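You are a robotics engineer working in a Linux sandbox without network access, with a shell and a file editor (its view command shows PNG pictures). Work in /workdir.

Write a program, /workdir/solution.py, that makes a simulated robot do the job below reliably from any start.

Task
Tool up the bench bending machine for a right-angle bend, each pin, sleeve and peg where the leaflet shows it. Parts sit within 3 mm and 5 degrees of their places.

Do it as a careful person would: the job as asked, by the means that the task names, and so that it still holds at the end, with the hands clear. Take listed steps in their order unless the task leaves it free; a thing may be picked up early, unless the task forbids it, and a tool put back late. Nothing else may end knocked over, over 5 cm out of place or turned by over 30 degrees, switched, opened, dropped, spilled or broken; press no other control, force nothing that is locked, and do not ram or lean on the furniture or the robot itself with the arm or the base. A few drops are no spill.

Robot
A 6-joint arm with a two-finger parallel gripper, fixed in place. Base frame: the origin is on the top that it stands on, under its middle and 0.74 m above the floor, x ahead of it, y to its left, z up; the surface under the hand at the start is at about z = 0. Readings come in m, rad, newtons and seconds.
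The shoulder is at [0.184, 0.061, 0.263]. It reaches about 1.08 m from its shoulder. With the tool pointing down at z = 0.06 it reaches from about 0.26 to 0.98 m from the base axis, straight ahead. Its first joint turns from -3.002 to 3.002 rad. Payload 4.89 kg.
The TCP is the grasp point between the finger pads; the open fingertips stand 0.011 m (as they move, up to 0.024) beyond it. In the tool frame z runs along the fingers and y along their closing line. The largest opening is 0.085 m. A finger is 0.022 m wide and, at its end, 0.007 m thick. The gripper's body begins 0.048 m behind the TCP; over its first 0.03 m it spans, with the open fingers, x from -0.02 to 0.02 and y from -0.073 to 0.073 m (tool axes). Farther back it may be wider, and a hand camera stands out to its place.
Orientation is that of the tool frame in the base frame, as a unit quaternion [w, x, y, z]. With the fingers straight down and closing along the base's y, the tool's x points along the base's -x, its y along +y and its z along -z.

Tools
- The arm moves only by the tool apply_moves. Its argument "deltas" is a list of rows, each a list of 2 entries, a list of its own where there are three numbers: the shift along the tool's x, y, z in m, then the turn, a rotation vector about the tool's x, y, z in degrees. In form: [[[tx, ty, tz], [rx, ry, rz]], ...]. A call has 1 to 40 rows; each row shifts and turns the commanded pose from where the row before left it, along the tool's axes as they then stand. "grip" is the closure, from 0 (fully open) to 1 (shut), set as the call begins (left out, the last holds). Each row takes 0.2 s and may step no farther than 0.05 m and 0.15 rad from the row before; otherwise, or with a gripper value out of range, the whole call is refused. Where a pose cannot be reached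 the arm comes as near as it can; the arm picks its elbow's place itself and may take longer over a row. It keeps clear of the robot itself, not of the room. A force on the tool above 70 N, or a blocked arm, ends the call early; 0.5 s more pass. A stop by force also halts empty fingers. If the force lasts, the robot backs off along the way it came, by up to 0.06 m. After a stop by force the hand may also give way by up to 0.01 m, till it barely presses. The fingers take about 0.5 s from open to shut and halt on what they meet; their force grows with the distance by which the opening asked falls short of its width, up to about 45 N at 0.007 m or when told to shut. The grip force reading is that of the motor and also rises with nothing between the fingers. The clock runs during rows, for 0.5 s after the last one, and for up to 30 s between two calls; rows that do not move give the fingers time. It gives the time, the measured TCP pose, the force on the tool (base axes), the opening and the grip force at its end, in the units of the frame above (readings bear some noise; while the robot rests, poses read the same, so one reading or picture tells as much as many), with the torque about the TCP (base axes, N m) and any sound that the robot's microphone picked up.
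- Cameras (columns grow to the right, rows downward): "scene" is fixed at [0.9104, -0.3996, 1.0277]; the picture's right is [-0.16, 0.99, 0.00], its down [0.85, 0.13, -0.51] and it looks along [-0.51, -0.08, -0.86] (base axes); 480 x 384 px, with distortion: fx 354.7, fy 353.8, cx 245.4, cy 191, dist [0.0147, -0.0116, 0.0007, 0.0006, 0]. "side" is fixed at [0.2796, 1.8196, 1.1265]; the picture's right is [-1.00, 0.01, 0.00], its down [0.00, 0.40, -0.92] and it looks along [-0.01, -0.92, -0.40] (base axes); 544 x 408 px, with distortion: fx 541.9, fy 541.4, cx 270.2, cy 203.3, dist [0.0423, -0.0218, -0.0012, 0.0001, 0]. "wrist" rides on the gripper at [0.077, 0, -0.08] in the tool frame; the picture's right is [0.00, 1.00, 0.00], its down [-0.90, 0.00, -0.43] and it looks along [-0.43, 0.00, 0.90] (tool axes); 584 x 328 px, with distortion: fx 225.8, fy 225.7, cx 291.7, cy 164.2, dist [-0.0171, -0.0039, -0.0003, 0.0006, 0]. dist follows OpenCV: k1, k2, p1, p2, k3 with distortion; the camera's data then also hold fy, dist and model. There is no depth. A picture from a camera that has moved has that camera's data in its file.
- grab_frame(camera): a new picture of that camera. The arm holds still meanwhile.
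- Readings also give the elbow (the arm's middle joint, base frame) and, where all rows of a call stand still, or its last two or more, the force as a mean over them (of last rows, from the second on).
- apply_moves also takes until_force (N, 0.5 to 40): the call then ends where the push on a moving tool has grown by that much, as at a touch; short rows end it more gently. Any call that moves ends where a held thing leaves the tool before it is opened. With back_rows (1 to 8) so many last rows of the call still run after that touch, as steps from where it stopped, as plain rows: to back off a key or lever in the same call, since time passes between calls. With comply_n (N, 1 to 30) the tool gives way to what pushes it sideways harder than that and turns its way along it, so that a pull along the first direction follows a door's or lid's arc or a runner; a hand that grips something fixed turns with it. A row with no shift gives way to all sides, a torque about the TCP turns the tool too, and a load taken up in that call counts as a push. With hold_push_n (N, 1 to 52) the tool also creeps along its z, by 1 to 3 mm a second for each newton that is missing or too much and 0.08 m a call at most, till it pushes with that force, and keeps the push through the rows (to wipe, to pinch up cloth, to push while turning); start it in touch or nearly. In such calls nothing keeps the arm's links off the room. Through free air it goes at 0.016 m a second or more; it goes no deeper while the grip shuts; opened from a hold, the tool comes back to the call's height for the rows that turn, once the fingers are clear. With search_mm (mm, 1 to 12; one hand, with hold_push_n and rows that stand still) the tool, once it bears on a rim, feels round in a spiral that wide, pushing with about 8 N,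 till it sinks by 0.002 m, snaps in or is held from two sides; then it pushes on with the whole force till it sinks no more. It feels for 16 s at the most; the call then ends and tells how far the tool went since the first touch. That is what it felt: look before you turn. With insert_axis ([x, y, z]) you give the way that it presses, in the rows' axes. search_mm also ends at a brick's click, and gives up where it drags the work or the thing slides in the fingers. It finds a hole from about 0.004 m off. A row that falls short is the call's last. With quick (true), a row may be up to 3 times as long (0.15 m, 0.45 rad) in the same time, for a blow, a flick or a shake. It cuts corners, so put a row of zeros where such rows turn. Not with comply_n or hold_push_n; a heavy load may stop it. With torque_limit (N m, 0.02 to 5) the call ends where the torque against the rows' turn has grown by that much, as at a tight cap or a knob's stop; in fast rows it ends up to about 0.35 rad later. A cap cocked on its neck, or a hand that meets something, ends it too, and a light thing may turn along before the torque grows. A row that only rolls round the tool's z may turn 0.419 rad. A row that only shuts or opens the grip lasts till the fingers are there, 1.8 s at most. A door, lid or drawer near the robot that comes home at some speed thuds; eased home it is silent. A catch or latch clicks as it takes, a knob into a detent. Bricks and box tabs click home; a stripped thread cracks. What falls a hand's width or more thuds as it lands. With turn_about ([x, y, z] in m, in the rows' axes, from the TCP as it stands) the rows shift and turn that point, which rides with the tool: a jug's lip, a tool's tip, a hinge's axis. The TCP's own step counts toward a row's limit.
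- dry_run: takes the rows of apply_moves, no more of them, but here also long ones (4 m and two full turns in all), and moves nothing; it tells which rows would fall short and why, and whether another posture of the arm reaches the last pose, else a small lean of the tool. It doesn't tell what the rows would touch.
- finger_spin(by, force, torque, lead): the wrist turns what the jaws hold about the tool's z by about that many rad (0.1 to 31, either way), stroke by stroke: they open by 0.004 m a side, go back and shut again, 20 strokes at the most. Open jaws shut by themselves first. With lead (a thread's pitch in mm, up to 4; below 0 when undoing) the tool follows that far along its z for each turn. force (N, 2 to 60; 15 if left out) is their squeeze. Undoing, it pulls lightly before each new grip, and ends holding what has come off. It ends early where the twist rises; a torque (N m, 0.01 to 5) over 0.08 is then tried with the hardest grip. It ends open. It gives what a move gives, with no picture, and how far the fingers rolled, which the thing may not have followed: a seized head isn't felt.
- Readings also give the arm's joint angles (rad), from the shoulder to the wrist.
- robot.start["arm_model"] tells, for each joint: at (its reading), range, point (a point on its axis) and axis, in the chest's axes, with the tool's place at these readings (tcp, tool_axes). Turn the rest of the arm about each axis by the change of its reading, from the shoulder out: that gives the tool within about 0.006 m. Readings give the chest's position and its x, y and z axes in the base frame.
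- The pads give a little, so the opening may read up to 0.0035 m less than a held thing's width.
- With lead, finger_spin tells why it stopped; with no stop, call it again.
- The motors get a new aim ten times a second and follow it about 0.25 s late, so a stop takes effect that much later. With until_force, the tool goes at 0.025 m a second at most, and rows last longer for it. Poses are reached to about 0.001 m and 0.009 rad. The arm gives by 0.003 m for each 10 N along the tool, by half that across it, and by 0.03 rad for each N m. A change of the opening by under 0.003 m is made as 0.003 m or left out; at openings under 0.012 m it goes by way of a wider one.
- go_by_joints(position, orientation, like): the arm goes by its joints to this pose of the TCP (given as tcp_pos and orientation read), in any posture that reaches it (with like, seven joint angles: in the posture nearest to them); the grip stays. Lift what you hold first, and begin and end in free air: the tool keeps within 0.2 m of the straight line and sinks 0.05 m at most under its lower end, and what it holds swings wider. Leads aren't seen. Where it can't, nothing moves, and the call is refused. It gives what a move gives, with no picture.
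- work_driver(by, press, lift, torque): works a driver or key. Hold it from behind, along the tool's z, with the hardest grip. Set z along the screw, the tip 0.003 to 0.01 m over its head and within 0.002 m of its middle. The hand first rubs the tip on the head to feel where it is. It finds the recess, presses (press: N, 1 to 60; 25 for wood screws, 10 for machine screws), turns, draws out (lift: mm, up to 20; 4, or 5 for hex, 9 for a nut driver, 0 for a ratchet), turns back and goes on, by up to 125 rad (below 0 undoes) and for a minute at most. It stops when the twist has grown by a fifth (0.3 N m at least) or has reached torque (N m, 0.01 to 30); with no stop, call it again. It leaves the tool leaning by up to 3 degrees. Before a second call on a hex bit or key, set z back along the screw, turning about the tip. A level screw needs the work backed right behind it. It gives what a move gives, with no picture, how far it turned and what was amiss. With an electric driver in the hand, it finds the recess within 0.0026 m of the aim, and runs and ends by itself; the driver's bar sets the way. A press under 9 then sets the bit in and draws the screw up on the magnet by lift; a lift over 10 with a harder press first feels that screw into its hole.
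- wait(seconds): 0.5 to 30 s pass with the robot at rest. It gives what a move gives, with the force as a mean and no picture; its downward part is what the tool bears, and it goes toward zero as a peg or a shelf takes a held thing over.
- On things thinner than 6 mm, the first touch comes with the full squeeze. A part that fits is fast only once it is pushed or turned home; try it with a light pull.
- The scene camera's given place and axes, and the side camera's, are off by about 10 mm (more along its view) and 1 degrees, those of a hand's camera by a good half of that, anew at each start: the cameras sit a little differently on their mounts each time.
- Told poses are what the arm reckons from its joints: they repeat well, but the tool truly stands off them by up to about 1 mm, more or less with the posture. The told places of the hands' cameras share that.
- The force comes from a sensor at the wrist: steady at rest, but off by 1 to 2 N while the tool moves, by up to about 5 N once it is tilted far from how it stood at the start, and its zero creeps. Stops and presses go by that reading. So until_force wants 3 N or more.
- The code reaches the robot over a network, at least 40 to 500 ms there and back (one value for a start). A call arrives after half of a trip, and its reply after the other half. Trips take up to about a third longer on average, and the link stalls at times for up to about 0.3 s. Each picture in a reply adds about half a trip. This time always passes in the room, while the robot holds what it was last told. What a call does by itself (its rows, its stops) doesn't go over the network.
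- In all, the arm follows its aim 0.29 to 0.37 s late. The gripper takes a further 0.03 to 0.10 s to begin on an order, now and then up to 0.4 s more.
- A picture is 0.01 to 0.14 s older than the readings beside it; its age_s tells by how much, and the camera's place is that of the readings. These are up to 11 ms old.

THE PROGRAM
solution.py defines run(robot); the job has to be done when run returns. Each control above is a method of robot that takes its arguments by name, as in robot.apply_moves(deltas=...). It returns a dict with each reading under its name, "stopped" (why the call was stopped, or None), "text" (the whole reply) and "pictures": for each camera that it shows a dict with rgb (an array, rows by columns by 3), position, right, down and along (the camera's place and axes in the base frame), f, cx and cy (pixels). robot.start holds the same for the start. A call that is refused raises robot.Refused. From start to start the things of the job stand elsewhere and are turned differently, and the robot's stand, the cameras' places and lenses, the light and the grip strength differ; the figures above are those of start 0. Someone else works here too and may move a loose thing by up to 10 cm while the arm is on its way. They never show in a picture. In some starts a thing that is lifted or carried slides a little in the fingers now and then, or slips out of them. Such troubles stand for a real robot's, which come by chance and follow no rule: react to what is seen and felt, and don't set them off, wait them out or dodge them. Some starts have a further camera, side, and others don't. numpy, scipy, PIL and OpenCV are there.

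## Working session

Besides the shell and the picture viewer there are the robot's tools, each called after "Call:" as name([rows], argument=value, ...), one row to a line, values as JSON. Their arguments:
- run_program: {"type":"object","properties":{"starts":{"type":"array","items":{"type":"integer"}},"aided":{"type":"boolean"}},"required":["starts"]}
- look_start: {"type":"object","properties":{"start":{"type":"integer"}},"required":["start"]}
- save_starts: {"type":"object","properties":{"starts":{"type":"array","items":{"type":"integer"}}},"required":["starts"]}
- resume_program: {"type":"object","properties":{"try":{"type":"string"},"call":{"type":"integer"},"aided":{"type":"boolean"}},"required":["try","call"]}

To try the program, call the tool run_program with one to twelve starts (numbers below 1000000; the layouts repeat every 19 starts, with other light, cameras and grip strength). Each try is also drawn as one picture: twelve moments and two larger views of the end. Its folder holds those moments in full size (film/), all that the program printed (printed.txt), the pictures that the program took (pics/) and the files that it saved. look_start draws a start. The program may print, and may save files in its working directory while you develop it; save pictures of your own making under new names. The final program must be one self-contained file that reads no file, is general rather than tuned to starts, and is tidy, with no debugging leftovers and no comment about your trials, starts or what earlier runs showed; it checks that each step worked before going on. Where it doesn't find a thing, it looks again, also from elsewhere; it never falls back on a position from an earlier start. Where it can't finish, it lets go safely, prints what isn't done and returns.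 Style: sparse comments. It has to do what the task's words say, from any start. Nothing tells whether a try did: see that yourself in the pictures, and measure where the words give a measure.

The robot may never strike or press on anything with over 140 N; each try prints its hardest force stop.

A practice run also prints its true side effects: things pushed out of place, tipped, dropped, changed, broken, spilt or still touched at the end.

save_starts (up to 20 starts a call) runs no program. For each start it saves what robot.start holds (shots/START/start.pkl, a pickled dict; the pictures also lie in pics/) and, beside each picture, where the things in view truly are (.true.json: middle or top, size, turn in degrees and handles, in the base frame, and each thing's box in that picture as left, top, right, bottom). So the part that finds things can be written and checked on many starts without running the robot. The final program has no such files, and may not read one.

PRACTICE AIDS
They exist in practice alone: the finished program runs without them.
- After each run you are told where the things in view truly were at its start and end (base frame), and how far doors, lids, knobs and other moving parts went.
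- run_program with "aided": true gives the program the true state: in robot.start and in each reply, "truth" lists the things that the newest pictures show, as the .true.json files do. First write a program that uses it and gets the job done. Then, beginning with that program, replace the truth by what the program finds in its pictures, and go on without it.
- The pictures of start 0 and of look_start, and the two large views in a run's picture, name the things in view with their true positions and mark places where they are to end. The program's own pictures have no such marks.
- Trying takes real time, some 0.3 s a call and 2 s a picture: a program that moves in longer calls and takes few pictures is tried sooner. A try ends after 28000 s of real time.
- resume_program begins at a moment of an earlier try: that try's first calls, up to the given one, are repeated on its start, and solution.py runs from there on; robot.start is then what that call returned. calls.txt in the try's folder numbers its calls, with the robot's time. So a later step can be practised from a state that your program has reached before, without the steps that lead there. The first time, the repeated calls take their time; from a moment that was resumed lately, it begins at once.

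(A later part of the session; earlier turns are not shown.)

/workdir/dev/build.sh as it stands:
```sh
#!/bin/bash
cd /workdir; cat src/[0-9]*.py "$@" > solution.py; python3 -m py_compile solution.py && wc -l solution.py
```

```bash
cd /workdir && sed -n 290,540p src/60_job.py
```

```text
            if slot.kind is part.kind and norm(off[:2]) < 0.003 and abs(off[2]) < 0.0025 and abs(part.axis[2]) > 0.997:
                return slot

    def loose(self, kind):
        return [part for part in self.world.parts if part.kind is kind and not self.slot_of(part)]


class Job(Surveyor):
    def holding(self):
        return abs(self.arm.opening + 0.0005 - self.held.span) < 0.0035

    def approach(self, part, grasp):
        """Goes to the start of a grasp and looks again; returns the part as seen there, or None if things have moved."""
        self.open_to(grasp.width)
        self.travel(grasp.entry)
        view = self.snap()
        finder = self.finder([view], part)
        if self.recheck([view]):
            return None
        if not finder.shows(part):
            return part
        return finder.fit(part, 0.002 * np.eye(3)[:2], [] if part.upright() else [0.05 * UP])

    def pick(self, part, grasp):
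        arm = self.arm
        p, axes = grasp.way[-1]
        if not arm.follow(grasp.way[1:], 0.02, until_force=6):
            arm.follow(grasp.way[:1], 0.02, until_force=20)
            raise Trouble('something is in the way of the fingers')
        arm.settle(p, axes, grasp.held.centre)
        self.held = part.seen_from(arm.p, arm.axes).clamped(grasp.held.span)
        self.held.axis *= np.sign(self.held.axis @ grasp.held.axis)
        arm.grip(0)
        gripped = self.holding()
        if not gripped or not arm.follow(grasp.way[1::-1], 0.02, until_force=35) and self.holding():
            self.held = None
            arm.grip(grasp.width)
            arm.follow(grasp.way[:1], 0.02, until_force=20)
            raise Trouble('it does not come free' if gripped else 'the fingers missed')
        self.world.parts.remove(part)
        if arm.stopped:
            raise Trouble('it slipped out of the fingers')

    def check_grip(self, doubt):
        """Sees how the part sits between the pads."""
        if not self.holding():
            raise Trouble('it slipped out of the fingers')
        p, axes = self.arm.p, self.arm.axes
        seen = self.finder([self.snap()]).in_hand(self.held.moved(p, axes), np.cross(axes[:, 1], UP), doubt)
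        self.held.centre = seen.seen_from(p, axes).centre

    def lower(self, place, depth):
        """Lowers the held part on to or into its place; returns whether it is there or far enough in."""
        arm, (seat, axes) = self.arm, place.way[-1]
        above = seat + (depth + 0.006) * UP
        if arm.line(above, axes, until_force=6):
            arm.settle(above, axes, self.held.centre - self.held.half * self.held.axis)
            arm.line(arm.aim[0] - (depth + (0.006 if place.short else 0.008)) * UP, until_force=7)
        if not depth:
            return arm.p[2] - seat[2] < 0.03
        for force, options in ((10, {'search_mm': 5}), (30, {})):
            left = arm.p[2] - seat[2]
            if self.holding() and left > 0.003 and left < depth + (0.008 if options else -0.005):
                arm.press(force, **options)
        return arm.p[2] - seat[2] < depth / 2

    def put(self, goal, place, depth):
        arm = self.arm
        for attempt in range(2):
            self.travel(place.entry)
            self.check_grip(attempt > 0)
            options = places(self.world, self.held, goal, depth, place.entry, 0.009)
            if not options:
                break
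            place = min(options, key=lambda option: norm(turn_between(option.way[0][1], place.way[0][1])))
            if norm(turn_between(arm.axes, place.way[0][1])) > 0.05:
                self.travel(place.entry)
            there = self.lower(place, depth)
            if not self.holding():
                raise Trouble('it slipped out of the fingers')
            if there:
                left = self.held.moved(*place.way[-1])
                arm.grip(place.width)
                self.held = None
                self.world.parts.append(Part(goal.kind, goal.centre, left.axis * ([1, 1, 0] if not goal.upright() else UP)))
                arm.line(arm.aim[0] * [1, 1, 0] + (place.way[0][0][2] + 0.015) * UP)
                return self.world.parts[-1]
            arm.line(arm.aim[0] * [1, 1, 0] + place.way[0][0][2] * UP, until_force=40)
        raise Trouble('it would not go in')

    def set_down(self):
        """Puts the held part on a free spot of the bench."""
        held = self.held
        spots = free_spots(self.world, held.moved(*self.arm.aim))
        for (axis, height), spot in itertools.product(stances(held) + [(UP, held.half)], spots):
            goal = Part(held.kind, spot + height * UP, axis)
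            for place in places(self.world, held, goal, 0, self.posture())[:1]:
                return self.put(goal, place, 0)
        raise Trouble('there is nowhere to put it')

    def press_home(self, part):
        """Pushes a part that stands in its hole down with the shut fingertips; returns by how much it stays proud."""
        yaw, lean, flip = map(np.ravel, np.meshgrid(np.arange(24) * np.pi / 12, np.radians([-20, -10, 0, 10, 20]), [False, True]))
        axes = tool_axes(yaw, lean)
        top = part.centre + part.half * UP
        p = top - tip_reach(0) * axes[..., 2] + 0.011 * np.abs(np.sin(lean))[:, None] * UP
        ways = np.stack([p + 0.035 * UP, p], 1)
        q = inverse(ways[:, 0], axes, flip)
        cost = strain(q) + 3 * np.abs(lean) + 0.1 * norm(q - self.arm.q)
        cost[way_clearance(self.world, ways, axes, flip, 0, part) < 0.004] = np.inf
        if np.isinf(cost.min()):
            raise Trouble('the fingertips cannot get at it')
        k = np.argmin(cost)
        self.open_to(0)
        self.travel(q[k])
        self.arm.line(p[k] - 0.002 * UP, until_force=7)
        self.arm.press(48)
        proud = self.arm.p[2] - p[k, 2]
        self.arm.line(self.arm.p + 0.04 * UP)
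        return proud

    def in_hole(self, part, slot):
        off = part.centre - self.goal(slot).centre
        return not part.kind.bore and part.axis[2] > 0.98 and norm(off[:2]) < 0.005 and off[2] < slot.depth - 0.004

    def verify(self, part):
        """Checks a part that was just put down, more closely if the first look leaves a doubt."""
        finder = self.finder([self.snap()], part)
        seen = finder.fit(part, 0.002 * np.eye(3), [] if part.upright() else [0.05 * UP])
        if not finder.shows(part) or finder.merit(seen) < LIKELY or norm(seen.centre - part.centre) > 0.0025:
            self.examine(part)

    def advance(self, slot, tries):
        """One step towards filling a slot; each try that failed before leads to another grasp."""
        world, goal = self.world, self.goal(slot)
        loose = self.loose(slot.kind)
        for part in loose:
            if self.in_hole(part, slot) and tries % 3 < 2:
                self.press_home(part)
                self.examine(part)
                raise Trouble('it stood proud')
        loose.sort(key=lambda part: -world.gap(part.centre[None] + 0.03 * UP, part)[0] - (part.centre[2] > 0.06))
        first = tries // 2 % max(len(loose), 1)
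        for part in loose[first:] + loose[:first]:
            steps = list(itertools.islice(plan_steps(world, part, goal, slot.depth, self.rng), 1 + tries))
            if steps:
                break
        else:
            for part in loose:
                self.examine(part)
            raise Trouble('it cannot be taken' if loose else 'it was not found')
        stop, grasp, place = steps[-1]
        seen = self.approach(part, grasp)
        if not seen:
            return
        shift, spin = seen.centre - part.centre, rot(Z, np.arcsin(np.cross(part.axis, seen.axis)[2]))
        part.centre, part.axis = seen.centre, seen.axis
        if norm(shift) > 0.004 or spin[0, 0] < 0.995:
            return
        way = [(part.centre + spin @ (p + shift - part.centre), spin @ axes) for p, axes in grasp.way]
        self.arm.follow(way[:1], 0.02)
        try:
            self.pick(part, grasp._replace(way=way))
        except Trouble:
            if not self.held:
                self.examine(part)
            raise
        part = self.put(stop, place, slot.depth if stop is goal else 0)
        if stop is goal and slot.kind is PEG and abs(self.press_home(part)) > 0.002:
            self.examine(part)
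        else:
            self.verify(part)

    def let_go(self):
        """Ends with empty fingers; what they still hold is put on the bench."""
        for _ in range(3):
            if self.held:
                self.arm.rest()
            if self.held and self.holding():
                try:
                    self.rise(0.05)
                    self.verify(self.set_down())
                except Trouble as trouble:
                    print('Putting a part down: %s' % trouble)
        if self.held:
            if self.holding():
                self.arm.line(self.arm.p * [1, 1, 0], until_force=6)
            self.held = None
            self.arm.grip(min(self.arm.opening + 0.02, OPEN))
            self.rise(0.1)

    def open_slots(self):
        filled = [self.slot_of(part) for part in self.world.parts]
        return [slot for slot in SETUP if slot not in filled]

    def inspect(self):
        """Looks over what sits on the machine; what is not in its place counts as loose again."""
        seated = [part for part in self.world.parts if self.slot_of(part) and part.kind is not PIN]
        views = seated and self.look_at(np.array([part.centre + (part.half + 0.002) * UP for part in seated]), (0.2, 0.3), 3)
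        for part in seated if views else ():
            finder = self.finder(views, part)
            seen = finder.fit(part, 0.002 * np.eye(3))
            if finder.merit(seen) < LIKELY or not self.slot_of(seen):
                self.examine(part)

    def fill(self, slot):
        failures, searches = 0, 0
        for _ in range(20):
            if slot not in self.open_slots() or failures > 11 or searches > 2:
                return
            missing = len(self.missing())
            try:
                self.advance(slot, failures)
            except Trouble as trouble:
                print('The %s %s: %s' % (slot.kind.name, slot.name, trouble))
                failures += 1
            near = self.arm.p
            self.let_go()
            if len(self.missing()) > missing or slot in self.open_slots() and not self.loose(slot.kind):
                self.search(near)
                searches += not self.loose(slot.kind)

    def work(self):
        self.find_machine()
        self.survey()
        for _ in range(2):
            for slot in SETUP:
                if not any(other.place == slot.place and other.step < slot.step for other in self.open_slots()):
                    self.fill(slot)
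            self.inspect()
            if not self.open_slots():
                return

    def withdraw(self):
        if self.sightings:
            self.let_go()
            self.rise(0.1)


def run(robot):
    job = Job(robot)
    for stage in (job.work, job.withdraw):
        try:
            stage()
        except Trouble as trouble:
            print('Stopped: %s' % trouble)
    for slot in job.open_slots() if job.world else SETUP:
        print('Not done: %s %s' % (slot.kind.name, slot.name))
```

```bash
cd /workdir && dev/build.sh && awk 'length>120{print FILENAME":"FNR": "$0}' src/*.py; cat dev/ed.py; cat dev/moved.py; ls runs | tail -5
```

```text
1820 solution.py
src/20_world.py:5:     """A measure of likeness for pixels: their logs of red over green, blue over green and brightness, less the bench's."""
src/20_world.py:17: ROLLER = Kind('bright roller', ((-0.015, 0.015, 0.019),), 0.0115, 0.001, tint((0.15, 0.13, 0.3), (0.05, 0.07, 0.35), 0.7))
src/20_world.py:18: FORMER = Kind('large former', ((-0.015, 0.015, 0.029),), 0.0115, 0.001, tint((0.29, -0.38, 0.2), (0.07, 0.11, 0.7), 0.6))
src/20_world.py:66:         return Part(self.kind, self.centre * [1, 0, 1], self.axis * ([0, 1, 0] if abs(self.axis[1]) > 0.7 else [1, 0, 1]), span)
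src/20_world.py:94:         outside = np.stack([np.abs(x) - LEAFLET[0], np.maximum(0.5 * z - 0.866 * y, y - LEAFLET[1]), z - LEAFLET[2]], -1)
src/25_grasp.py:26:     line = np.concatenate([string_of(ways[:, k], ways[:, k + 1], int(norm(ways[:, k] - ways[:, k + 1]).max(initial=0) / 0.012) + 2)
src/25_grasp.py:59:     for along, off in itertools.product(np.arange(high + 0.018, max(low, high - 0.05) - 0.012, -0.003), np.arange(-0.018, 0.019, 0.002)):
src/25_grasp.py:103:             for penalty, share, slant in ((0, 1, 0), (0.05, 1, 1), (0.1, 1, 0.5), (0.4, 0.5, 0), (0.45, 0.5, 1), (0.5, 0.5, 0.5)):
src/25_grasp.py:107:                 good = (way_clearance(world, ways, axes[k], flip[k], width, part) > 0.0015) & comes_free(world, part, ways - p[k, None])
src/25_grasp.py:111:                                 inverse(way[0], axes[i], flip[i]), width, held[i]) for i, way, more in zip(done, ways, tight)]
src/25_grasp.py:122:     for (shut, middle, extent, endwise), spare, side, flip in itertools.product(grips, (0.007, 0.016), (0, np.pi), (False, True)):
src/25_grasp.py:126:             axes = tool_axes(heading + side + endwise * np.pi / 2 + skew * (1.6 if part.upright() else 0.3), 1.45 * lean, 0.3 * roll)
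src/25_grasp.py:127:             spoke = np.cos(2 * around)[:, None] * rot(Z, heading)[:, 1] + np.sin(2 * around)[:, None] * UP if endwise else part.axis
src/25_grasp.py:138:                          for length in (0.09, 0.05) for pulled in pulls for back in unit(string_of(-axes[:, 2], UP, 3))])
src/25_grasp.py:139:         ways = ways[comes_free(world, part, ways - p) & comes_free(world, part, ways[:, 1:] - p - 0.001 * UP * [[1], [0]])]
src/25_grasp.py:141:             yield Grasp(cost, [(point, axes) for point in way], inverse(way[0], axes, flip), width, part.seen_from(p, axes).clamped(shut))
src/25_grasp.py:158:     room = np.minimum(way_clearance(world, ways[:, ::2], axes, flip, width), world.clearance(inverse(ways[:, 2], axes, flip), shut))
src/25_grasp.py:196:     spots = world.machine.world(planar(np.arange(x0 + 0.14, x1 - 0.1, 0.02), np.arange(y0 + 0.13, y1 - 0.1, 0.02)[:, None], 0.012).reshape(-1, 3))
src/30_camera.py:72:         for pixel, size in zip(self.lens(local[ahead]), (radii * norm(local) / local[:, 2] ** 2)[ahead] * self.focal[0]):
src/30_camera.py:77:         flat = cv2.undistortPoints((np.dstack([u, v]).reshape(-1, 1, 2) - self.middle) / self.focal, np.eye(3), self.dist)
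src/30_camera.py:173:     inner, outer = (view.sample(np.sqrt(light), (places[fair, None] + k * rims).reshape(-1, 3) + shifts) for k in (0.7, 1.3))
src/30_camera.py:189:     fit = least_squares(misses, np.r_[mount, machine.origin[:2], machine.yaw, 0], x_scale=0.001, loss='soft_l1', f_scale=0.3)
src/40_parts.py:41:     radius, angle, height, rim, seen = (np.hstack(column) for column in zip(*[np.broadcast_arrays(*row) for row in rows]))
src/40_parts.py:70:         headings = np.arange(0, 6.28 if slope or kind is PEG else 3.14, np.pi / (12 if kind is PIN and not slope else 6))
src/40_parts.py:113:         return colour(values[..., :3], pick_pixels(view.rgb, pixels)[..., 1] > 232), norm(points - view.p) < values[..., 3] + 0.005
src/40_parts.py:139:             red, shown = self.likeness(k, heads[n, None] + u[:, None] * ahead[:, None] + v[:, None] * across[:, None], redness)
src/40_parts.py:181:             return part.centre + x[:, :len(shifts)] @ shifts, unit(part.axis + np.cross(x[:, len(shifts):] @ turns, part.axis))
src/40_parts.py:197:         for top, holes, gap in ((HOLDER[1][2], (0.004, 0.006), self.world.holder_gap), (TOP, (TOP - HOLE_DEPTH, TOP - 0.022), self.world.machine_gap)):
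src/40_parts.py:204:                 plain = self.fit(Part(part.kind, part.centre + off * UP, axis), 0.002 * np.eye(3)[:2], [0.06 * UP] * int(level))
src/40_parts.py:219:         good &= (floor < (0.125 if anywhere else 0.035)) & (norm((spots - near)[..., :2]) < distance) & (plate_gap(spots) > 0)
src/40_parts.py:223:                                       lambda at: pick_pixels(floor, (world.machine.local(at)[..., :2] - BENCH[0]) / step))
src/40_parts.py:226:             scores *= (mirage.kind is not kind) | (norm(centres - mirage.centre) > 0.02) | (np.abs(axes @ mirage.axis) < 0.8)
src/40_parts.py:247:                    (0.95 if doubt else 0.68, self.fit(shifted(drops + np.arange(-15, 16)[:, None, None] * 0.0015 * ahead),
src/50_robot.py:76:             self.read(self.robot.go_by_joints(position=p.tolist(), orientation=[w, x, y, z], like=np.insert(q, 2, 0).tolist()))
src/60_job.py:76:         room = self.world.clearance(inverse(steps, np.tile(axes, (9, 1, 1)), self.arm.q[4] < 0), self.arm.opening, self.held)
src/60_job.py:97:         axes = tool_axes(rng.uniform(-np.pi, np.pi, count), rng.uniform(-0.6, 0.6, count), rng.uniform(-0.35, 0.35, count))
src/60_job.py:112:         seen[seen] = (self.world.gap(rays, skip).min(1) > -0.003) & (rod_gap(centres, eye, points[seen, None]) > radii).all(1)
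src/60_job.py:122:         seen = np.array([self.in_sight(*option, spots, skip) for option in zip(q, eyes, axes)]) & (norm(rays) < 1.3 * distances[1])
src/60_job.py:163:         for view in self.look_at(guess.world(planar([-0.15, 0.15], [[-0.12], [0.12]], TOP).reshape(-1, 3)), (0.36, 0.46), 1):
src/60_job.py:165:             score, frame = match_machine(view, frame.origin, 0.22, 0.0015, frame.yaw + np.radians(np.arange(-3, 3.1, 0.5)))
src/60_job.py:237:                 for _ in range(sum(slot.kind is kind for slot in SETUP) - sum(part.kind is kind for part in self.world.parts))]
src/60_job.py:302:         """Goes to the start of a grasp and looks again; returns the part as seen there, or None if things have moved."""
src/60_job.py:374:                 self.world.parts.append(Part(goal.kind, goal.centre, left.axis * ([1, 1, 0] if not goal.upright() else UP)))
src/60_job.py:392:         yaw, lean, flip = map(np.ravel, np.meshgrid(np.arange(24) * np.pi / 12, np.radians([-20, -10, 0, 10, 20]), [False, True]))
src/60_job.py:488:         views = seated and self.look_at(np.array([part.centre + (part.half + 0.002) * UP for part in seated]), (0.2, 0.3), 3)
class Ed:
    def __init__(s,p): s.p='/workdir/'+p; s.t=open(s.p).read()
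    def sub(s,a,b):
        assert s.t.count(a)==1,(s.t.count(a),a); s.t=s.t.replace(a,b); return s
    def between(s,a,b,new):
        assert s.t.count(a)==1,(s.t.count(a),a); i=s.t.index(a); j=s.t.index(b,i+1); s.t=s.t[:i]+new+s.t[j:]; return s
    def save(s): open(s.p,'w').write(s.t)
exec(open('/workdir/dev/lib.py').read())
W=pickle.load(open('tmp/worlds.pkl','rb'))
def case(n):
    rng=np.random.default_rng(n)
    while True:
        s=rng.integers(19); w=true_world(Frame(*W[s][0]),W[s][1])
        if not w.leaflet or not w.holder or len(w.parts)!=7: continue
        k=rng.integers(7); slot=SETUP[k]; G=lambda sl: Part(sl.kind,w.machine.world([*sl.place,sl.height]))
        for sl in SETUP[:k+1]:
            old=[p for p in w.parts if p.kind is sl.kind and p.centre[2]<.06][0]; w.parts.remove(old)
            if sl is not slot: w.parts.append(G(sl))
        if w.holder_gap(old.centre*[1,1,0])<=0: continue
        for _ in range(30):
            a=rng.uniform(0,6.28); p=Part(old.kind,old.centre+rng.uniform(.05,.1)*np.array([np.cos(a),np.sin(a),0]),old.axis); b=p.balls()
            if (w.gap(b[:,:3],None,-1)-b[:,3]).min()>.008: w.parts.append(p); return s,w,p,G(slot),slot
if __name__=='__main__':
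    from collections import Counter; C=Counter()
    for n in eval(sys.argv[1]):
        s,w,p,goal,slot=case(n); rng=np.random.default_rng(0); res='direct'; p0=fmt(p); c=p.centre
        for it in range(4):
            st=next(plan_steps(w,p,goal,slot.depth,rng),None)
            if not st:
                res='stuck'
                if it: break
                continue
            if st[0] is goal: break
            res='via'; w.parts.remove(p); p=st[0]; w.parts.append(p)
        C[res]+=1
        if res=='stuck': print(n,s,p0,'plate %.0f'%(1000*box_gap(c[:2],(-0.125,-0.216),(0.151,0.132))),flush=True)
    print(sorted(C.items()))
023_start10
023_start12
023_start15
024_start67
025_start53
```

Call:
run_program(starts=[110,111,112,113,114,115,116,117,118,119,120,121])

```text
start 110: the program ran to its end; ended at 410 s after 184 calls; force stops 0; side effects: none; picture: runs/026_start110/film.png
truly, at the start (base frame, m): hardened pin middle [0.607, -0.507, 0.039], turned -99.0 degrees; large former middle [0.369, -0.159, 0.015], turned 38.0 degrees; hardened pin middle [0.556, -0.314, 0.039], turned -175.0 degrees; bright roller middle [0.036, -0.409, 0.015], turned 50.0 degrees; hardened pin middle [0.611, -0.588, 0.039], turned -141.0 degrees; stop sleeve middle [0.1, -0.269, 0.019], turned 168.0 degrees; angle peg middle [0.525, -0.621, 0.028], turned 100.0 degrees; leaflet middle [-0.108, -0.507, 0.133], turned 145.0 degrees
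truly, at the end (base frame, m): hardened pin middle [0.302, -0.379, 0.081], turned -117.0 degrees; large former middle [0.316, -0.46, 0.087], turned 15.0 degrees; hardened pin middle [0.463, -0.492, 0.081], turned 167.0 degrees; bright roller middle [0.301, -0.379, 0.087], turned 84.0 degrees; hardened pin middle [0.316, -0.459, 0.081], turned -159.0 degrees; stop sleeve middle [0.462, -0.493, 0.091], turned -118.0 degrees; angle peg middle [0.25, -0.553, 0.074], turned 85.0 degrees; pin holder middle [0.518, -0.661, 0.014], turned 126.0 degrees

start 111: the program ran to its end; ended at 434 s after 189 calls; force stops 0; side effects: none; picture: runs/026_start111/film.png
truly, at the start (base frame, m): hardened pin middle [0.546, -0.606, 0.043], turned -179.0 degrees; large former middle [0.288, -0.125, 0.015], turned 35.0 degrees; hardened pin middle [0.428, -0.352, 0.039], turned -137.0 degrees; bright roller middle [0.041, -0.247, 0.015], turned 159.0 degrees; hardened pin middle [0.587, -0.674, 0.039], turned 113.0 degrees; stop sleeve middle [-0.027, -0.29, 0.019], turned 150.0 degrees; angle peg middle [0.421, -0.587, 0.024], turned 5.0 degrees
truly, at the end (base frame, m): hardened pin middle [0.232, -0.423, 0.081], turned 163.0 degrees; large former middle [0.232, -0.423, 0.087], turned 15.0 degrees; hardened pin middle [0.379, -0.45, 0.081], turned -149.0 degrees; bright roller middle [0.215, -0.343, 0.087], turned -134.0 degrees; hardened pin middle [0.215, -0.343, 0.081], turned 83.0 degrees; stop sleeve middle [0.379, -0.449, 0.091], turned -135.0 degrees; angle peg middle [0.171, -0.519, 0.074], turned -16.0 degrees

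start 112: the program ran to its end; ended at 520 s after 227 calls; force stops 0; side effects: none; picture: runs/026_start112/film.png
truly, at the start (base frame, m): hardened pin middle [0.508, -0.51, 0.039], turned 111.0 degrees; large former middle [0.027, -0.28, 0.015], turned -169.0 degrees; hardened pin middle [0.449, -0.483, 0.039], turned -73.0 degrees; bright roller middle [-0.119, -0.41, 0.015], turned 124.0 degrees; hardened pin middle [0.484, -0.766, 0.043], turned 142.0 degrees; stop sleeve middle [-0.016, -0.393, 0.019], turned -155.0 degrees; angle peg middle [0.4, -0.707, 0.011], turned -123.0 degrees; leaflet middle [-0.247, -0.51, 0.133], turned 140.0 degrees
truly, at the end (base frame, m): hardened pin middle [0.187, -0.447, 0.081], turned 84.0 degrees; large former middle [0.193, -0.529, 0.087], turned -118.0 degrees; hardened pin middle [0.194, -0.528, 0.081], turned -103.0 degrees; bright roller middle [0.187, -0.447, 0.087], turned 156.0 degrees; hardened pin middle [0.337, -0.572, 0.081], turned 139.0 degrees; stop sleeve middle [0.337, -0.572, 0.091], turned -96.0 degrees; angle peg middle [0.121, -0.616, 0.074], turned -145.0 degrees; pin holder middle [0.481, -0.728, 0.014], turned 142.0 degrees
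The angle peg in the 90 degree hole: the fingers missed

start 113: the program ran to its end; ended at 404 s after 201 calls; force stops 0; side effects: none; picture: runs/026_start113/film.png
truly, at the start (base frame, m): hardened pin middle [0.58, -0.593, 0.039], turned -81.0 degrees; large former middle [0.161, -0.271, 0.015], turned 158.0 degrees; hardened pin middle [0.398, -0.475, 0.039], turned 52.0 degrees; bright roller middle [-0.067, -0.289, 0.015], turned -55.0 degrees; hardened pin middle [0.501, -0.497, 0.039], turned -24.0 degrees; stop sleeve middle [0.024, -0.353, 0.019], turned 93.0 degrees; angle peg middle [0.367, -0.766, 0.011], turned -94.0 degrees
truly, at the end (base frame, m): hardened pin middle [0.188, -0.539, 0.081], turned -111.0 degrees; large former middle [0.188, -0.539, 0.087], turned -155.0 degrees; hardened pin middle [0.328, -0.592, 0.081], turned 45.0 degrees; bright roller middle [0.186, -0.457, 0.087], turned -17.0 degrees; hardened pin middle [0.186, -0.457, 0.081], turned -56.0 degrees; stop sleeve middle [0.327, -0.593, 0.091], turned 147.0 degrees; angle peg middle [0.109, -0.621, 0.074], turned -14.0 degrees

start 114: the program ran to its end; ended at 531 s after 223 calls; force stops 0; side effects: none; picture: runs/026_start114/film.png
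truly, at the start (base frame, m): hardened pin middle [0.601, -0.397, 0.039], turned -174.0 degrees; large former middle [0.373, -0.248, 0.015], turned 109.0 degrees; hardened pin middle [0.569, -0.461, 0.039], turned -77.0 degrees; bright roller middle [0.223, -0.156, 0.015], turned -180.0 degrees; hardened pin middle [0.547, -0.718, 0.039], turned -24.0 degrees; stop sleeve middle [0.023, -0.245, 0.019], turned -180.0 degrees; angle peg middle [0.46, -0.579, 0.024], turned 99.0 degrees
truly, at the end (base frame, m): hardened pin middle [0.249, -0.322, 0.081], turned 154.0 degrees; large former middle [0.259, -0.403, 0.087], turned 86.0 degrees; hardened pin middle [0.403, -0.443, 0.081], turned -96.0 degrees; bright roller middle [0.25, -0.322, 0.087], turned 172.0 degrees; hardened pin middle [0.259, -0.404, 0.081], turned -41.0 degrees; stop sleeve middle [0.403, -0.443, 0.091], turned -106.0 degrees; angle peg middle [0.188, -0.493, 0.074], turned 75.0 degrees

start 115: the program ran to its end; ended at 434 s after 183 calls; force stops 0; side effects: none; picture: runs/026_start115/film.png
truly, at the start (base frame, m): hardened pin middle [0.415, -0.727, 0.039], turned 97.0 degrees; large former middle [-0.018, -0.334, 0.015], turned -59.0 degrees; hardened pin middle [0.323, -0.75, 0.039], turned 150.0 degrees; bright roller middle [0.316, -0.536, 0.015], turned 34.0 degrees; hardened pin middle [0.495, -0.844, 0.039], turned -157.0 degrees; stop sleeve middle [-0.155, -0.424, 0.019], turned 118.0 degrees; angle peg middle [0.251, -0.833, 0.024], turned 131.0 degrees
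truly, at the end (base frame, m): hardened pin middle [0.137, -0.537, 0.081], turned 73.0 degrees; large former middle [0.131, -0.618, 0.087], turned -22.0 degrees; hardened pin middle [0.266, -0.684, 0.081], turned 148.0 degrees; bright roller middle [0.136, -0.537, 0.087], turned 14.0 degrees; hardened pin middle [0.132, -0.618, 0.081], turned 173.0 degrees; stop sleeve middle [0.266, -0.684, 0.091], turned 170.0 degrees; angle peg middle [0.046, -0.694, 0.074], turned 115.0 degrees; pin holder middle [0.374, -0.812, 0.014], turned 131.0 degrees

start 116: the program ran to its end; ended at 348 s after 177 calls; force stops 0; side effects: none; picture: runs/026_start116/film.png
truly, at the start (base frame, m): hardened pin middle [0.737, -0.611, 0.039], turned 162.0 degrees; large former middle [-0.031, -0.365, 0.015], turned 155.0 degrees; hardened pin middle [0.576, -0.491, 0.039], turned 1.0 degrees; bright roller middle [0.406, -0.279, 0.015], turned -57.0 degrees; hardened pin middle [0.533, -0.712, 0.043], turned 147.0 degrees; stop sleeve middle [0.109, -0.424, 0.019], turned -55.0 degrees; angle peg middle [0.49, -0.684, 0.03], turned 147.0 degrees; leaflet middle [-0.168, -0.526, 0.133], turned 158.0 degrees
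truly, at the end (base frame, m): hardened pin middle [0.309, -0.514, 0.081], turned 128.0 degrees; large former middle [0.309, -0.514, 0.087], turned -151.0 degrees; hardened pin middle [0.457, -0.533, 0.081], turned -10.0 degrees; bright roller middle [0.287, -0.435, 0.087], turned -75.0 degrees; hardened pin middle [0.288, -0.435, 0.081], turned 133.0 degrees; stop sleeve middle [0.458, -0.534, 0.091], turned -15.0 degrees; angle peg middle [0.251, -0.613, 0.074], turned 129.0 degrees; pin holder middle [0.527, -0.675, 0.014], turned 147.0 degrees

start 117: the program ran to its end; ended at 371 s after 184 calls; force stops 0; side effects: none; picture: runs/026_start117/film.png
truly, at the start (base frame, m): hardened pin middle [0.541, -0.649, 0.039], turned -84.0 degrees; large former middle [0.284, -0.38, 0.015], turned 37.0 degrees; hardened pin middle [0.452, -0.516, 0.039], turned 7.0 degrees; bright roller middle [-0.021, -0.369, 0.015], turned -135.0 degrees; hardened pin middle [0.31, -0.726, 0.039], turned -103.0 degrees; stop sleeve middle [-0.078, -0.327, 0.019], turned -48.0 degrees; angle peg middle [0.391, -0.724, 0.03], turned 134.0 degrees
truly, at the end (base frame, m): hardened pin middle [0.176, -0.543, 0.081], turned -112.0 degrees; large former middle [0.177, -0.544, 0.087], turned 20.0 degrees; hardened pin middle [0.177, -0.461, 0.081], turned -18.0 degrees; bright roller middle [0.178, -0.461, 0.087], turned -103.0 degrees; hardened pin middle [0.314, -0.602, 0.081], turned -97.0 degrees; stop sleeve middle [0.314, -0.602, 0.091], turned 25.0 degrees; angle peg middle [0.095, -0.623, 0.074], turned 115.0 degrees; pin holder middle [0.429, -0.723, 0.014], turned 134.0 degrees

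start 118: the program ran to its end; ended at 597 s after 267 calls; force stops 0; side effects: none; picture: runs/026_start118/film.png
truly, at the start (base frame, m): hardened pin middle [0.522, -0.615, 0.039], turned 104.0 degrees; large former middle [0.009, -0.285, 0.015], turned -67.0 degrees; hardened pin middle [0.406, -0.697, 0.043], turned 131.0 degrees; bright roller middle [0.197, -0.271, 0.015], turned -96.0 degrees; hardened pin middle [0.503, -0.682, 0.039], turned -118.0 degrees; stop sleeve middle [0.001, -0.394, 0.019], turned -143.0 degrees; angle peg middle [0.306, -0.685, 0.024], turned -180.0 degrees; pin holder middle [0.402, -0.735, 0.014], turned 131.0 degrees
truly, at the end (base frame, m): hardened pin middle [0.191, -0.427, 0.081], turned 78.0 degrees; large former middle [0.192, -0.51, 0.087], turned -27.0 degrees; hardened pin middle [0.33, -0.566, 0.081], turned 127.0 degrees; bright roller middle [0.191, -0.427, 0.087], turned -94.0 degrees; hardened pin middle [0.191, -0.51, 0.081], turned -144.0 degrees; stop sleeve middle [0.33, -0.566, 0.091], turned -93.0 degrees; angle peg middle [0.11, -0.59, 0.074], turned -136.0 degrees; pin holder middle [0.402, -0.735, 0.014], turned 131.0 degrees
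The large former on the centre pin: the fingers missed

start 119: the program ran to its end; ended at 408 s after 188 calls; force stops 0; side effects: none; picture: runs/026_start119/film.png
truly, at the start (base frame, m): hardened pin middle [0.478, -0.712, 0.039], turned 42.0 degrees; large former middle [-0.132, -0.297, 0.015], turned -39.0 degrees; hardened pin middle [0.464, -0.596, 0.039], turned -103.0 degrees; bright roller middle [0.106, -0.234, 0.015], turned -132.0 degrees; hardened pin middle [0.471, -0.643, 0.039], turned 142.0 degrees; stop sleeve middle [-0.08, -0.371, 0.019], turned 89.0 degrees; angle peg middle [0.393, -0.53, 0.024], turned -25.0 degrees
truly, at the end (base frame, m): hardened pin middle [0.148, -0.528, 0.081], turned 15.0 degrees; large former middle [0.148, -0.527, 0.087], turned 34.0 degrees; hardened pin middle [0.159, -0.446, 0.081], turned -112.0 degrees; bright roller middle [0.159, -0.446, 0.087], turned -104.0 degrees; hardened pin middle [0.276, -0.604, 0.081], turned 127.0 degrees; stop sleeve middle [0.276, -0.604, 0.091], turned 154.0 degrees; angle peg middle [0.056, -0.595, 0.074], turned -62.0 degrees; pin holder middle [0.373, -0.74, 0.014], turned 127.0 degrees

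start 120: the program ran to its end; ended at 452 s after 190 calls; force stops 0; side effects: none; picture: runs/026_start120/film.png
truly, at the start (base frame, m): hardened pin middle [0.496, -0.531, 0.039], turned -68.0 degrees; large former middle [-0.072, -0.34, 0.015], turned 10.0 degrees; hardened pin middle [0.422, -0.424, 0.039], turned 159.0 degrees; bright roller middle [0.229, -0.346, 0.015], turned -112.0 degrees; hardened pin middle [0.403, -0.776, 0.039], turned -126.0 degrees; stop sleeve middle [-0.146, -0.264, 0.019], turned 145.0 degrees; angle peg middle [0.238, -0.748, 0.03], turned 140.0 degrees; pin holder middle [0.276, -0.743, 0.014], turned 140.0 degrees
truly, at the end (base frame, m): hardened pin middle [0.234, -0.572, 0.081], turned -93.0 degrees; large former middle [0.099, -0.507, 0.087], turned 55.0 degrees; hardened pin middle [0.1, -0.507, 0.081], turned 122.0 degrees; bright roller middle [0.106, -0.424, 0.087], turned -128.0 degrees; hardened pin middle [0.105, -0.425, 0.081], turned -155.0 degrees; stop sleeve middle [0.234, -0.572, 0.091], turned -147.0 degrees; angle peg middle [0.014, -0.583, 0.075], turned 126.0 degrees; pin holder middle [0.276, -0.743, 0.014], turned 140.0 degrees; leaflet middle [-0.278, -0.423, 0.133], turned 120.0 degrees

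start 121: the program ran to its end; ended at 457 s after 191 calls; force stops 0; side effects: none; picture: runs/026_start121/film.png
truly, at the start (base frame, m): hardened pin middle [0.417, -0.656, 0.039], turned 60.0 degrees; large former middle [-0.148, -0.3, 0.015], turned 64.0 degrees; hardened pin middle [0.442, -0.603, 0.039], turned 14.0 degrees; bright roller middle [0.238, -0.457, 0.015], turned 31.0 degrees; hardened pin middle [0.208, -0.91, 0.039], turned -102.0 degrees; stop sleeve middle [-0.04, -0.393, 0.019], turned -10.0 degrees; angle peg middle [0.171, -0.871, 0.024], turned 163.0 degrees
truly, at the end (base frame, m): hardened pin middle [0.081, -0.614, 0.081], turned 30.0 degrees; large former middle [0.08, -0.615, 0.087], turned 147.0 degrees; hardened pin middle [0.095, -0.533, 0.081], turned -16.0 degrees; bright roller middle [0.096, -0.534, 0.087], turned 16.0 degrees; hardened pin middle [0.207, -0.694, 0.081], turned -100.0 degrees; stop sleeve middle [0.207, -0.694, 0.091], turned 48.0 degrees; angle peg middle [-0.013, -0.679, 0.074], turned 149.0 degrees; pin holder middle [0.3, -0.833, 0.014], turned 125.0 degrees
```

```bash
cd /workdir && ls runs/026_start112 runs/026_start112/film runs/026_start112/pics | head -80; cat runs/026_start112/printed.txt; sed -n 1,5p runs/026_start112/calls.txt; ls dev
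```

```text
runs/026_start112:
calls.txt
film
film.png
pics
printed.txt
solution.py

runs/026_start112/film:
00_0s.png
01_29s.png
02_48s.png
03_97s.png
04_126s.png
05_149s.png
06_194s.png
07_231s.png
08_293s.png
09_364s.png
10_438s.png
11_520s.png

runs/026_start112/pics:
000_scene.json
000_scene.png
000_side.json
000_side.png
000_wrist.json
000_wrist.png
004_wrist.json
004_wrist.png
006_wrist.json
006_wrist.png
009_wrist.json
009_wrist.png
011_wrist.json
011_wrist.png
014_wrist.json
014_wrist.png
017_wrist.json
017_wrist.png
019_wrist.json
019_wrist.png
022_wrist.json
022_wrist.png
025_wrist.json
025_wrist.png
027_wrist.json
027_wrist.png
031_wrist.json
031_wrist.png
033_wrist.json
033_wrist.png
037_wrist.json
037_wrist.png
039_wrist.json
039_wrist.png
042_wrist.json
042_wrist.png
046_wrist.json
046_wrist.png
057_wrist.json
057_wrist.png
067_wrist.json
067_wrist.png
071_wrist.json
071_wrist.png
079_wrist.json
079_wrist.png
089_wrist.json
089_wrist.png
092_wrist.json
092_wrist.png
102_wrist.json
102_wrist.png
111_wrist.json
111_wrist.png
114_wrist.json
114_wrist.png
125_wrist.json
The angle peg in the 90 degree hole: the fingers missed
1 1.1 s apply_moves
2 8.2 s apply_moves
3 8.6 s grab_frame
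4 11.5 s apply_moves
5 11.8 s grab_frame
base.py
blind.py
build.sh
cam.py
col.py
cover.py
drops.py
ed.py
end.py
feas.py
findm.py
fit.py
fit2.py
fit3.py
geo.py
grips.py
kin.py
leafs.py
lib.py
merits.py
mont.py
moved.py
plans.py
recal.py
show.py
t_aided.py
t_survey.py
trace.py
x1.py
x2.py
x3.py
x4.py
x5.py
x6.py
```

View /workdir/runs/026_start118/film.png

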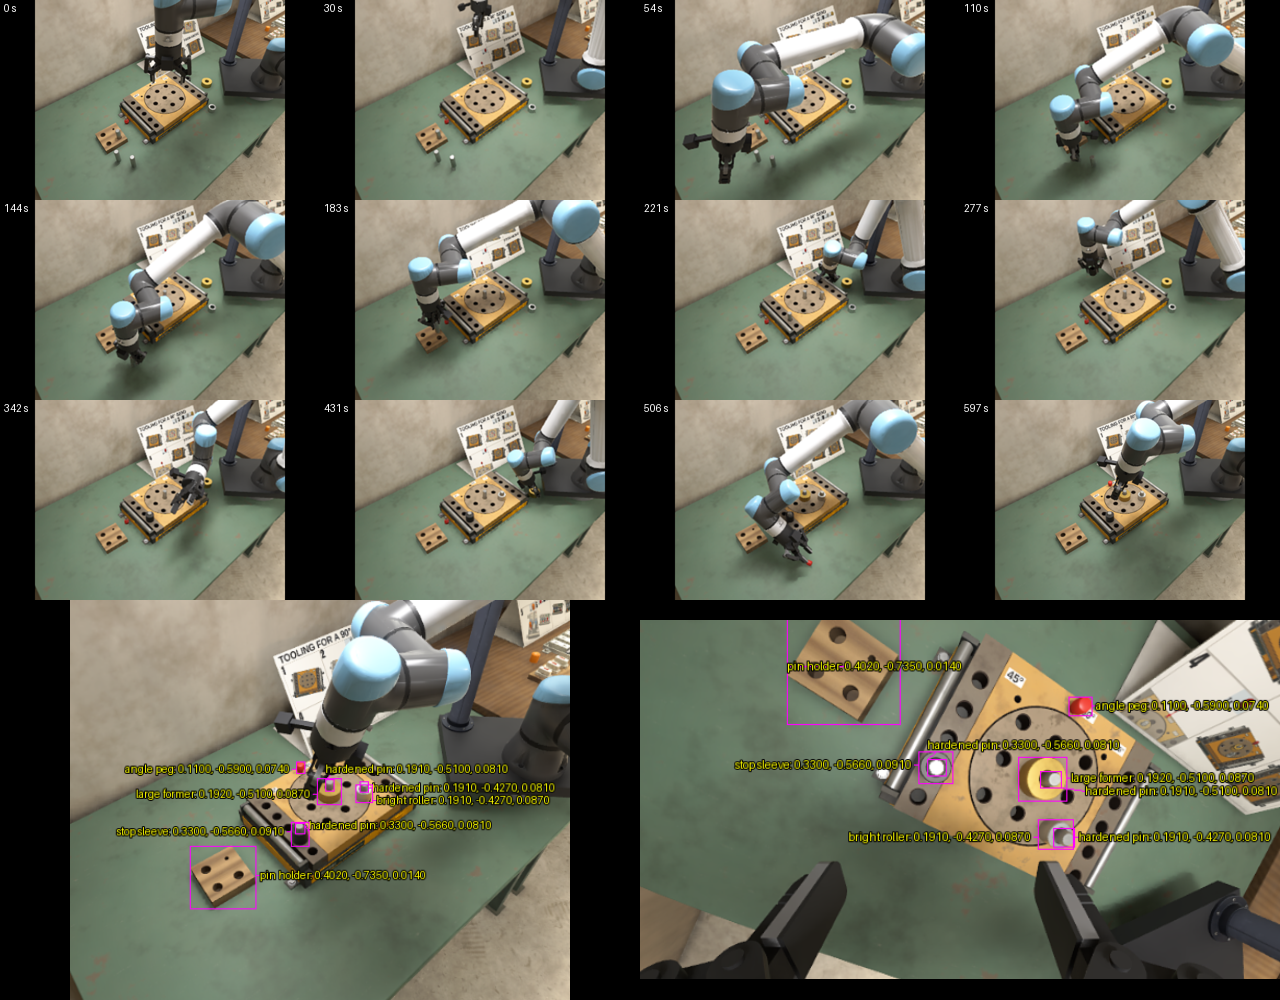

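```bash
cd /workdir && cat dev/mont.py; ls runs/026_start118/pics/*.png | xargs -n1 basename | tr '\n' ' '; echo; ls runs/026_start112/pics/*.png | xargs -n1 basename | tr '\n' ' '
```

```text
import sys,cv2,numpy as np
def mont(ims,cols,scale=1):
    ims=[cv2.resize(i,None,fx=scale,fy=scale,interpolation=cv2.INTER_CUBIC) for i in ims]
    h=max(i.shape[0] for i in ims);w=max(i.shape[1] for i in ims)
    rows=(len(ims)+cols-1)//cols
    M=np.zeros((rows*h,cols*w,3),np.uint8)
    for k,i in enumerate(ims):
        M[k//cols*h:k//cols*h+i.shape[0],k%cols*w:k%cols*w+i.shape[1]]=i
    return M
if __name__=='__main__':
    out,cols,scale=sys.argv[1],int(sys.argv[2]),float(sys.argv[3])
    ims=[]
    for f in sys.argv[4:]:
        i=cv2.imread(f); cv2.putText(i,f.replace('pics/','').replace('runs/',''),(3,12),0,0.4,(0,255,255),1); ims.append(i)
    cv2.imwrite(out,mont(ims,cols,scale))
000_scene.png 000_side.png 000_wrist.png 004_wrist.png 006_wrist.png 009_wrist.png 011_wrist.png 014_wrist.png 016_wrist.png 019_wrist.png 022_wrist.png 024_wrist.png 027_wrist.png 030_wrist.png 032_wrist.png 035_wrist.png 037_wrist.png 040_wrist.png 044_wrist.png 054_wrist.png 062_wrist.png 066_wrist.png 077_wrist.png 086_wrist.png 089_wrist.png 100_wrist.png 109_wrist.png 113_wrist.png 124_wrist.png 132_wrist.png 136_wrist.png 138_wrist.png 140_wrist.png 144_wrist.png 153_wrist.png 159_wrist.png 163_wrist.png 173_wrist.png 181_wrist.png 187_wrist.png 196_wrist.png 198_wrist.png 200_wrist.png 202_wrist.png 205_wrist.png 207_wrist.png 209_wrist.png 211_wrist.png 213_wrist.png 216_wrist.png 221_wrist.png 229_wrist.png 238_wrist.png 241_wrist.png 243_wrist.png 245_wrist.png 249_wrist.png 256_wrist.png 264_wrist.png 267_wrist.png 269_wrist.png 271_wrist.png 274_wrist.png 282_wrist.png 298_wrist.png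 301_wrist.png 303_wrist.png 305_wrist.png 
000_scene.png 000_side.png 000_wrist.png 004_wrist.png 006_wrist.png 009_wrist.png 011_wrist.png 014_wrist.png 017_wrist.png 019_wrist.png 022_wrist.png 025_wrist.png 027_wrist.png 031_wrist.png 033_wrist.png 037_wrist.png 039_wrist.png 042_wrist.png 046_wrist.png 057_wrist.png 067_wrist.png 071_wrist.png 079_wrist.png 089_wrist.png 092_wrist.png 102_wrist.png 111_wrist.png 114_wrist.png 125_wrist.png 132_wrist.png 135_wrist.png 146_wrist.png 154_wrist.png 158_wrist.png 168_wrist.png 176_wrist.png 179_wrist.png 187_wrist.png 195_wrist.png 198_wrist.png 210_wrist.png 212_wrist.png 214_wrist.png 216_wrist.png 219_wrist.png 221_wrist.png 223_wrist.png 225_wrist.png 227_wrist.png 230_wrist.png 233_wrist.png 242_wrist.png 257_wrist.png 260_wrist.png 262_wrist.png 264_wrist.png 
```

```bash
cd /workdir && python3 dev/mont.py tmp/m.png 3 0.8 runs/026_start118/pics/{187,196,198,216,221,238}_wrist.png runs/026_start112/pics/{198,210,212,230,233,242}_wrist.png
```

```text
(no output)
```

View /workdir/tmp/m.png

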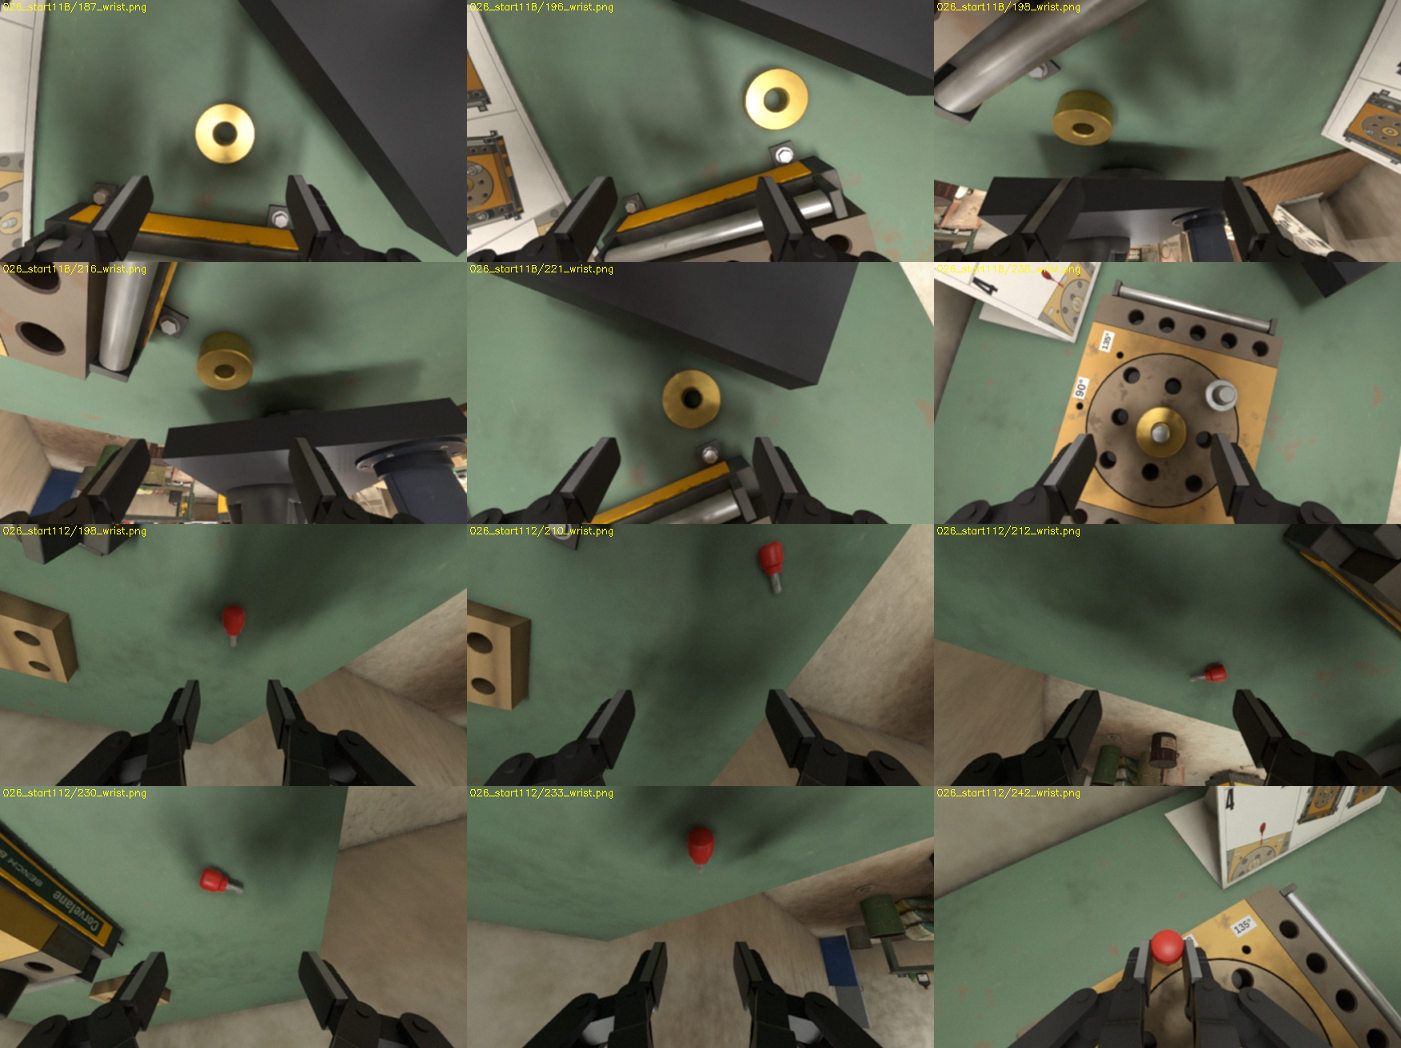

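```bash
cd /workdir && export OMP_NUM_THREADS=1 OPENBLAS_NUM_THREADS=1 && cp -r src tmp/src_ctx5 && cat dev/lib.py | head -60; ls tmp | head -80
```

```text
import glob, sys, pickle, json, time
sys.path.insert(0,'/workdir/dev')
for _f in sorted(glob.glob('/workdir/src/[0-9]*.py')): exec(compile(open(_f).read(),_f,'exec'))
from mont import mont
def save(n, rgb): cv2.imwrite(n, np.ascontiguousarray(rgb[..., ::-1]))
np.set_printoptions(precision=4,suppress=True,linewidth=170)
def load(path):
    d=pickle.load(open(path,'rb')); V=[]
    for r in d['rec']:
        if r['picture']['rgb'].ndim<3: r['picture']['rgb']=cv2.imdecode(r['picture']['rgb'],1)
        v=View(r['picture']); v.mount(d['mount']); v.mask_hand(r['opening']); v.q=r['q']; v.mask_arm(v.q); v.rec=r; V.append(v)
    T={}
    for r in [d]+d['rec']:
        for t in r['truth'] or []: T.setdefault((t['name'],tuple(t['centre'])),t)
    return V,Frame(*d['machine']),list(T.values()),d
NAMES={'hardened pin':PIN,'stop sleeve':STOP,'bright roller':ROLLER,'large former':FORMER,'angle peg':PEG}
SV=[0,1,2,3,4,5,6,7,8,9,10,11,12,13,14,15,16,17,18,19,25,31]
def lines(im,v,P,col,sc,off=(0,0)):
    P=np.asarray(P); ok=((P-v.p)@v.axes[:,2])>0.03
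    if ok.sum()>1: cv2.polylines(im,[np.int32(((v.project(P[ok])-off+.5)*sc-.5)*16)],False,col,1,cv2.LINE_AA,4)
def boxl(im,v,F,lo,hi,col,sc,off=(0,0)):
    P=np.array([[x,y,z] for x in (lo[0],hi[0]) for y in (lo[1],hi[1]) for z in (lo[2],hi[2])])
    for i in range(8):
        for b in (1,2,4):
            if i&b==0: lines(im,v,F.world(np.linspace(P[i],P[i|b],20)),col,sc,off)
def crop(v,P,half,sc):
    c=v.project(P); o=np.clip(np.int32(c-half),0,v.size-2*np.array(half))
    return cv2.resize(v.rgb[o[1]:o[1]+2*half[1],o[0]:o[0]+2*half[0]],None,fx=sc,fy=sc,interpolation=cv2.INTER_CUBIC),o
def true_part(t):
    yaw,tilt=np.radians(t['yaw']),np.radians(t['tilt'])
    ax=UP if t['tilt']<45 else -UP if t['tilt']>135 else np.array([np.sin(yaw),-np.cos(yaw),0])*(-1 if t['centre'][1]>.5 else 1)
    return Part(NAMES[t['name']],t['centre'],ax)
def true_world(M,T):
    w=World(M); w.ceiling=0; seen=[]
    for t in T:
        if t['name'] in NAMES:
            if all(norm(p.centre-t['centre'])>.005 for p in w.parts): w.parts.append(true_part(t))
        elif t['name']=='pin holder': w.holder=Frame(*t['centre'][:2],np.radians(t['yaw']))
        elif t['name']=='leaflet':
            f=Frame(*t['centre'][:2],np.radians(t['yaw'])); w.leaflet=Frame(*f.world([0,-.0965,0])[:2],f.yaw)
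    return w
def draw(im,v,p,col,sc=1,off=(0,0)):
    P,D,seen,_=outline(p.kind,p.centre[None],p.axis[None],v.p,28)
    for a,b in zip(P[0][seen[0]],D[0][seen[0]]): lines(im,v,[a-.001*b,a+.001*b],col,sc,off)
def shots(V,p,n=4,half=32,sc=4,others=()):
    vs=sorted([v for v in V if v.shows(v.project(p.centre)) and (p.centre-v.p)@v.axes[:,2]>0],key=lambda v:norm(v.p-p.centre))[:n]; out=[]
    for v in vs:
        im,o=crop(v,p.centre,(half,half),sc); im=im.copy(); draw(im,v,p,(255,0,255),sc,o)
        for q in others: draw(im,v,q,(0,255,255),sc,o)
        out.append(im)
    return out+[np.zeros((2*half*sc,2*half*sc,3),np.uint8)]*(n-len(out))
def err(p,parts):
    if p is None: return 'none'
    t=min([q for q in parts if q.kind is p.kind],key=lambda q:norm(q.centre-p.centre))
    c=p.axis@t.axis
    return '%.1f/%d'%(norm(t.centre-p.centre)*1000,np.degrees(np.arccos(min(1,abs(c) if p.kind is not PEG or abs(t.axis[2])<.5 else c))))
KN={k.name:k for k in KINDS}
def world_at(v,M):
    w=World(M); w.ceiling=0; r=v.rec
    w.parts=[Part(KN[n],c,a) for n,c,a in r['parts']]
a.png
a.py
a1.py
a10.py
a11.py
a12.py
a13.py
a14.py
a15.py
a16.py
a17.py
a2.py
a3.py
a4.py
a5.py
a6.py
a7.py
a8.py
a9.py
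b.png
b.py
c.py
c1.txt
c2.txt
e1.py
f1.txt
f2.txt
leafref.png
m.png
mach.pkl
o1
o2
pegset.pkl
pegset.py
pegtest.py
src_before_job
src_ctx3
src_ctx4
src_ctx5
sv0.pkl
sv1.pkl
sv10.pkl
sv11.pkl
sv12.pkl
sv13.pkl
sv14.pkl
sv15.pkl
sv16.pkl
sv17.pkl
sv18.pkl
sv19.pkl
sv2.pkl
sv25.pkl
sv3.pkl
sv31.pkl
sv4.pkl
sv5.pkl
sv6.pkl
sv7.pkl
sv8.pkl
sv9.pkl
worlds.pkl
```

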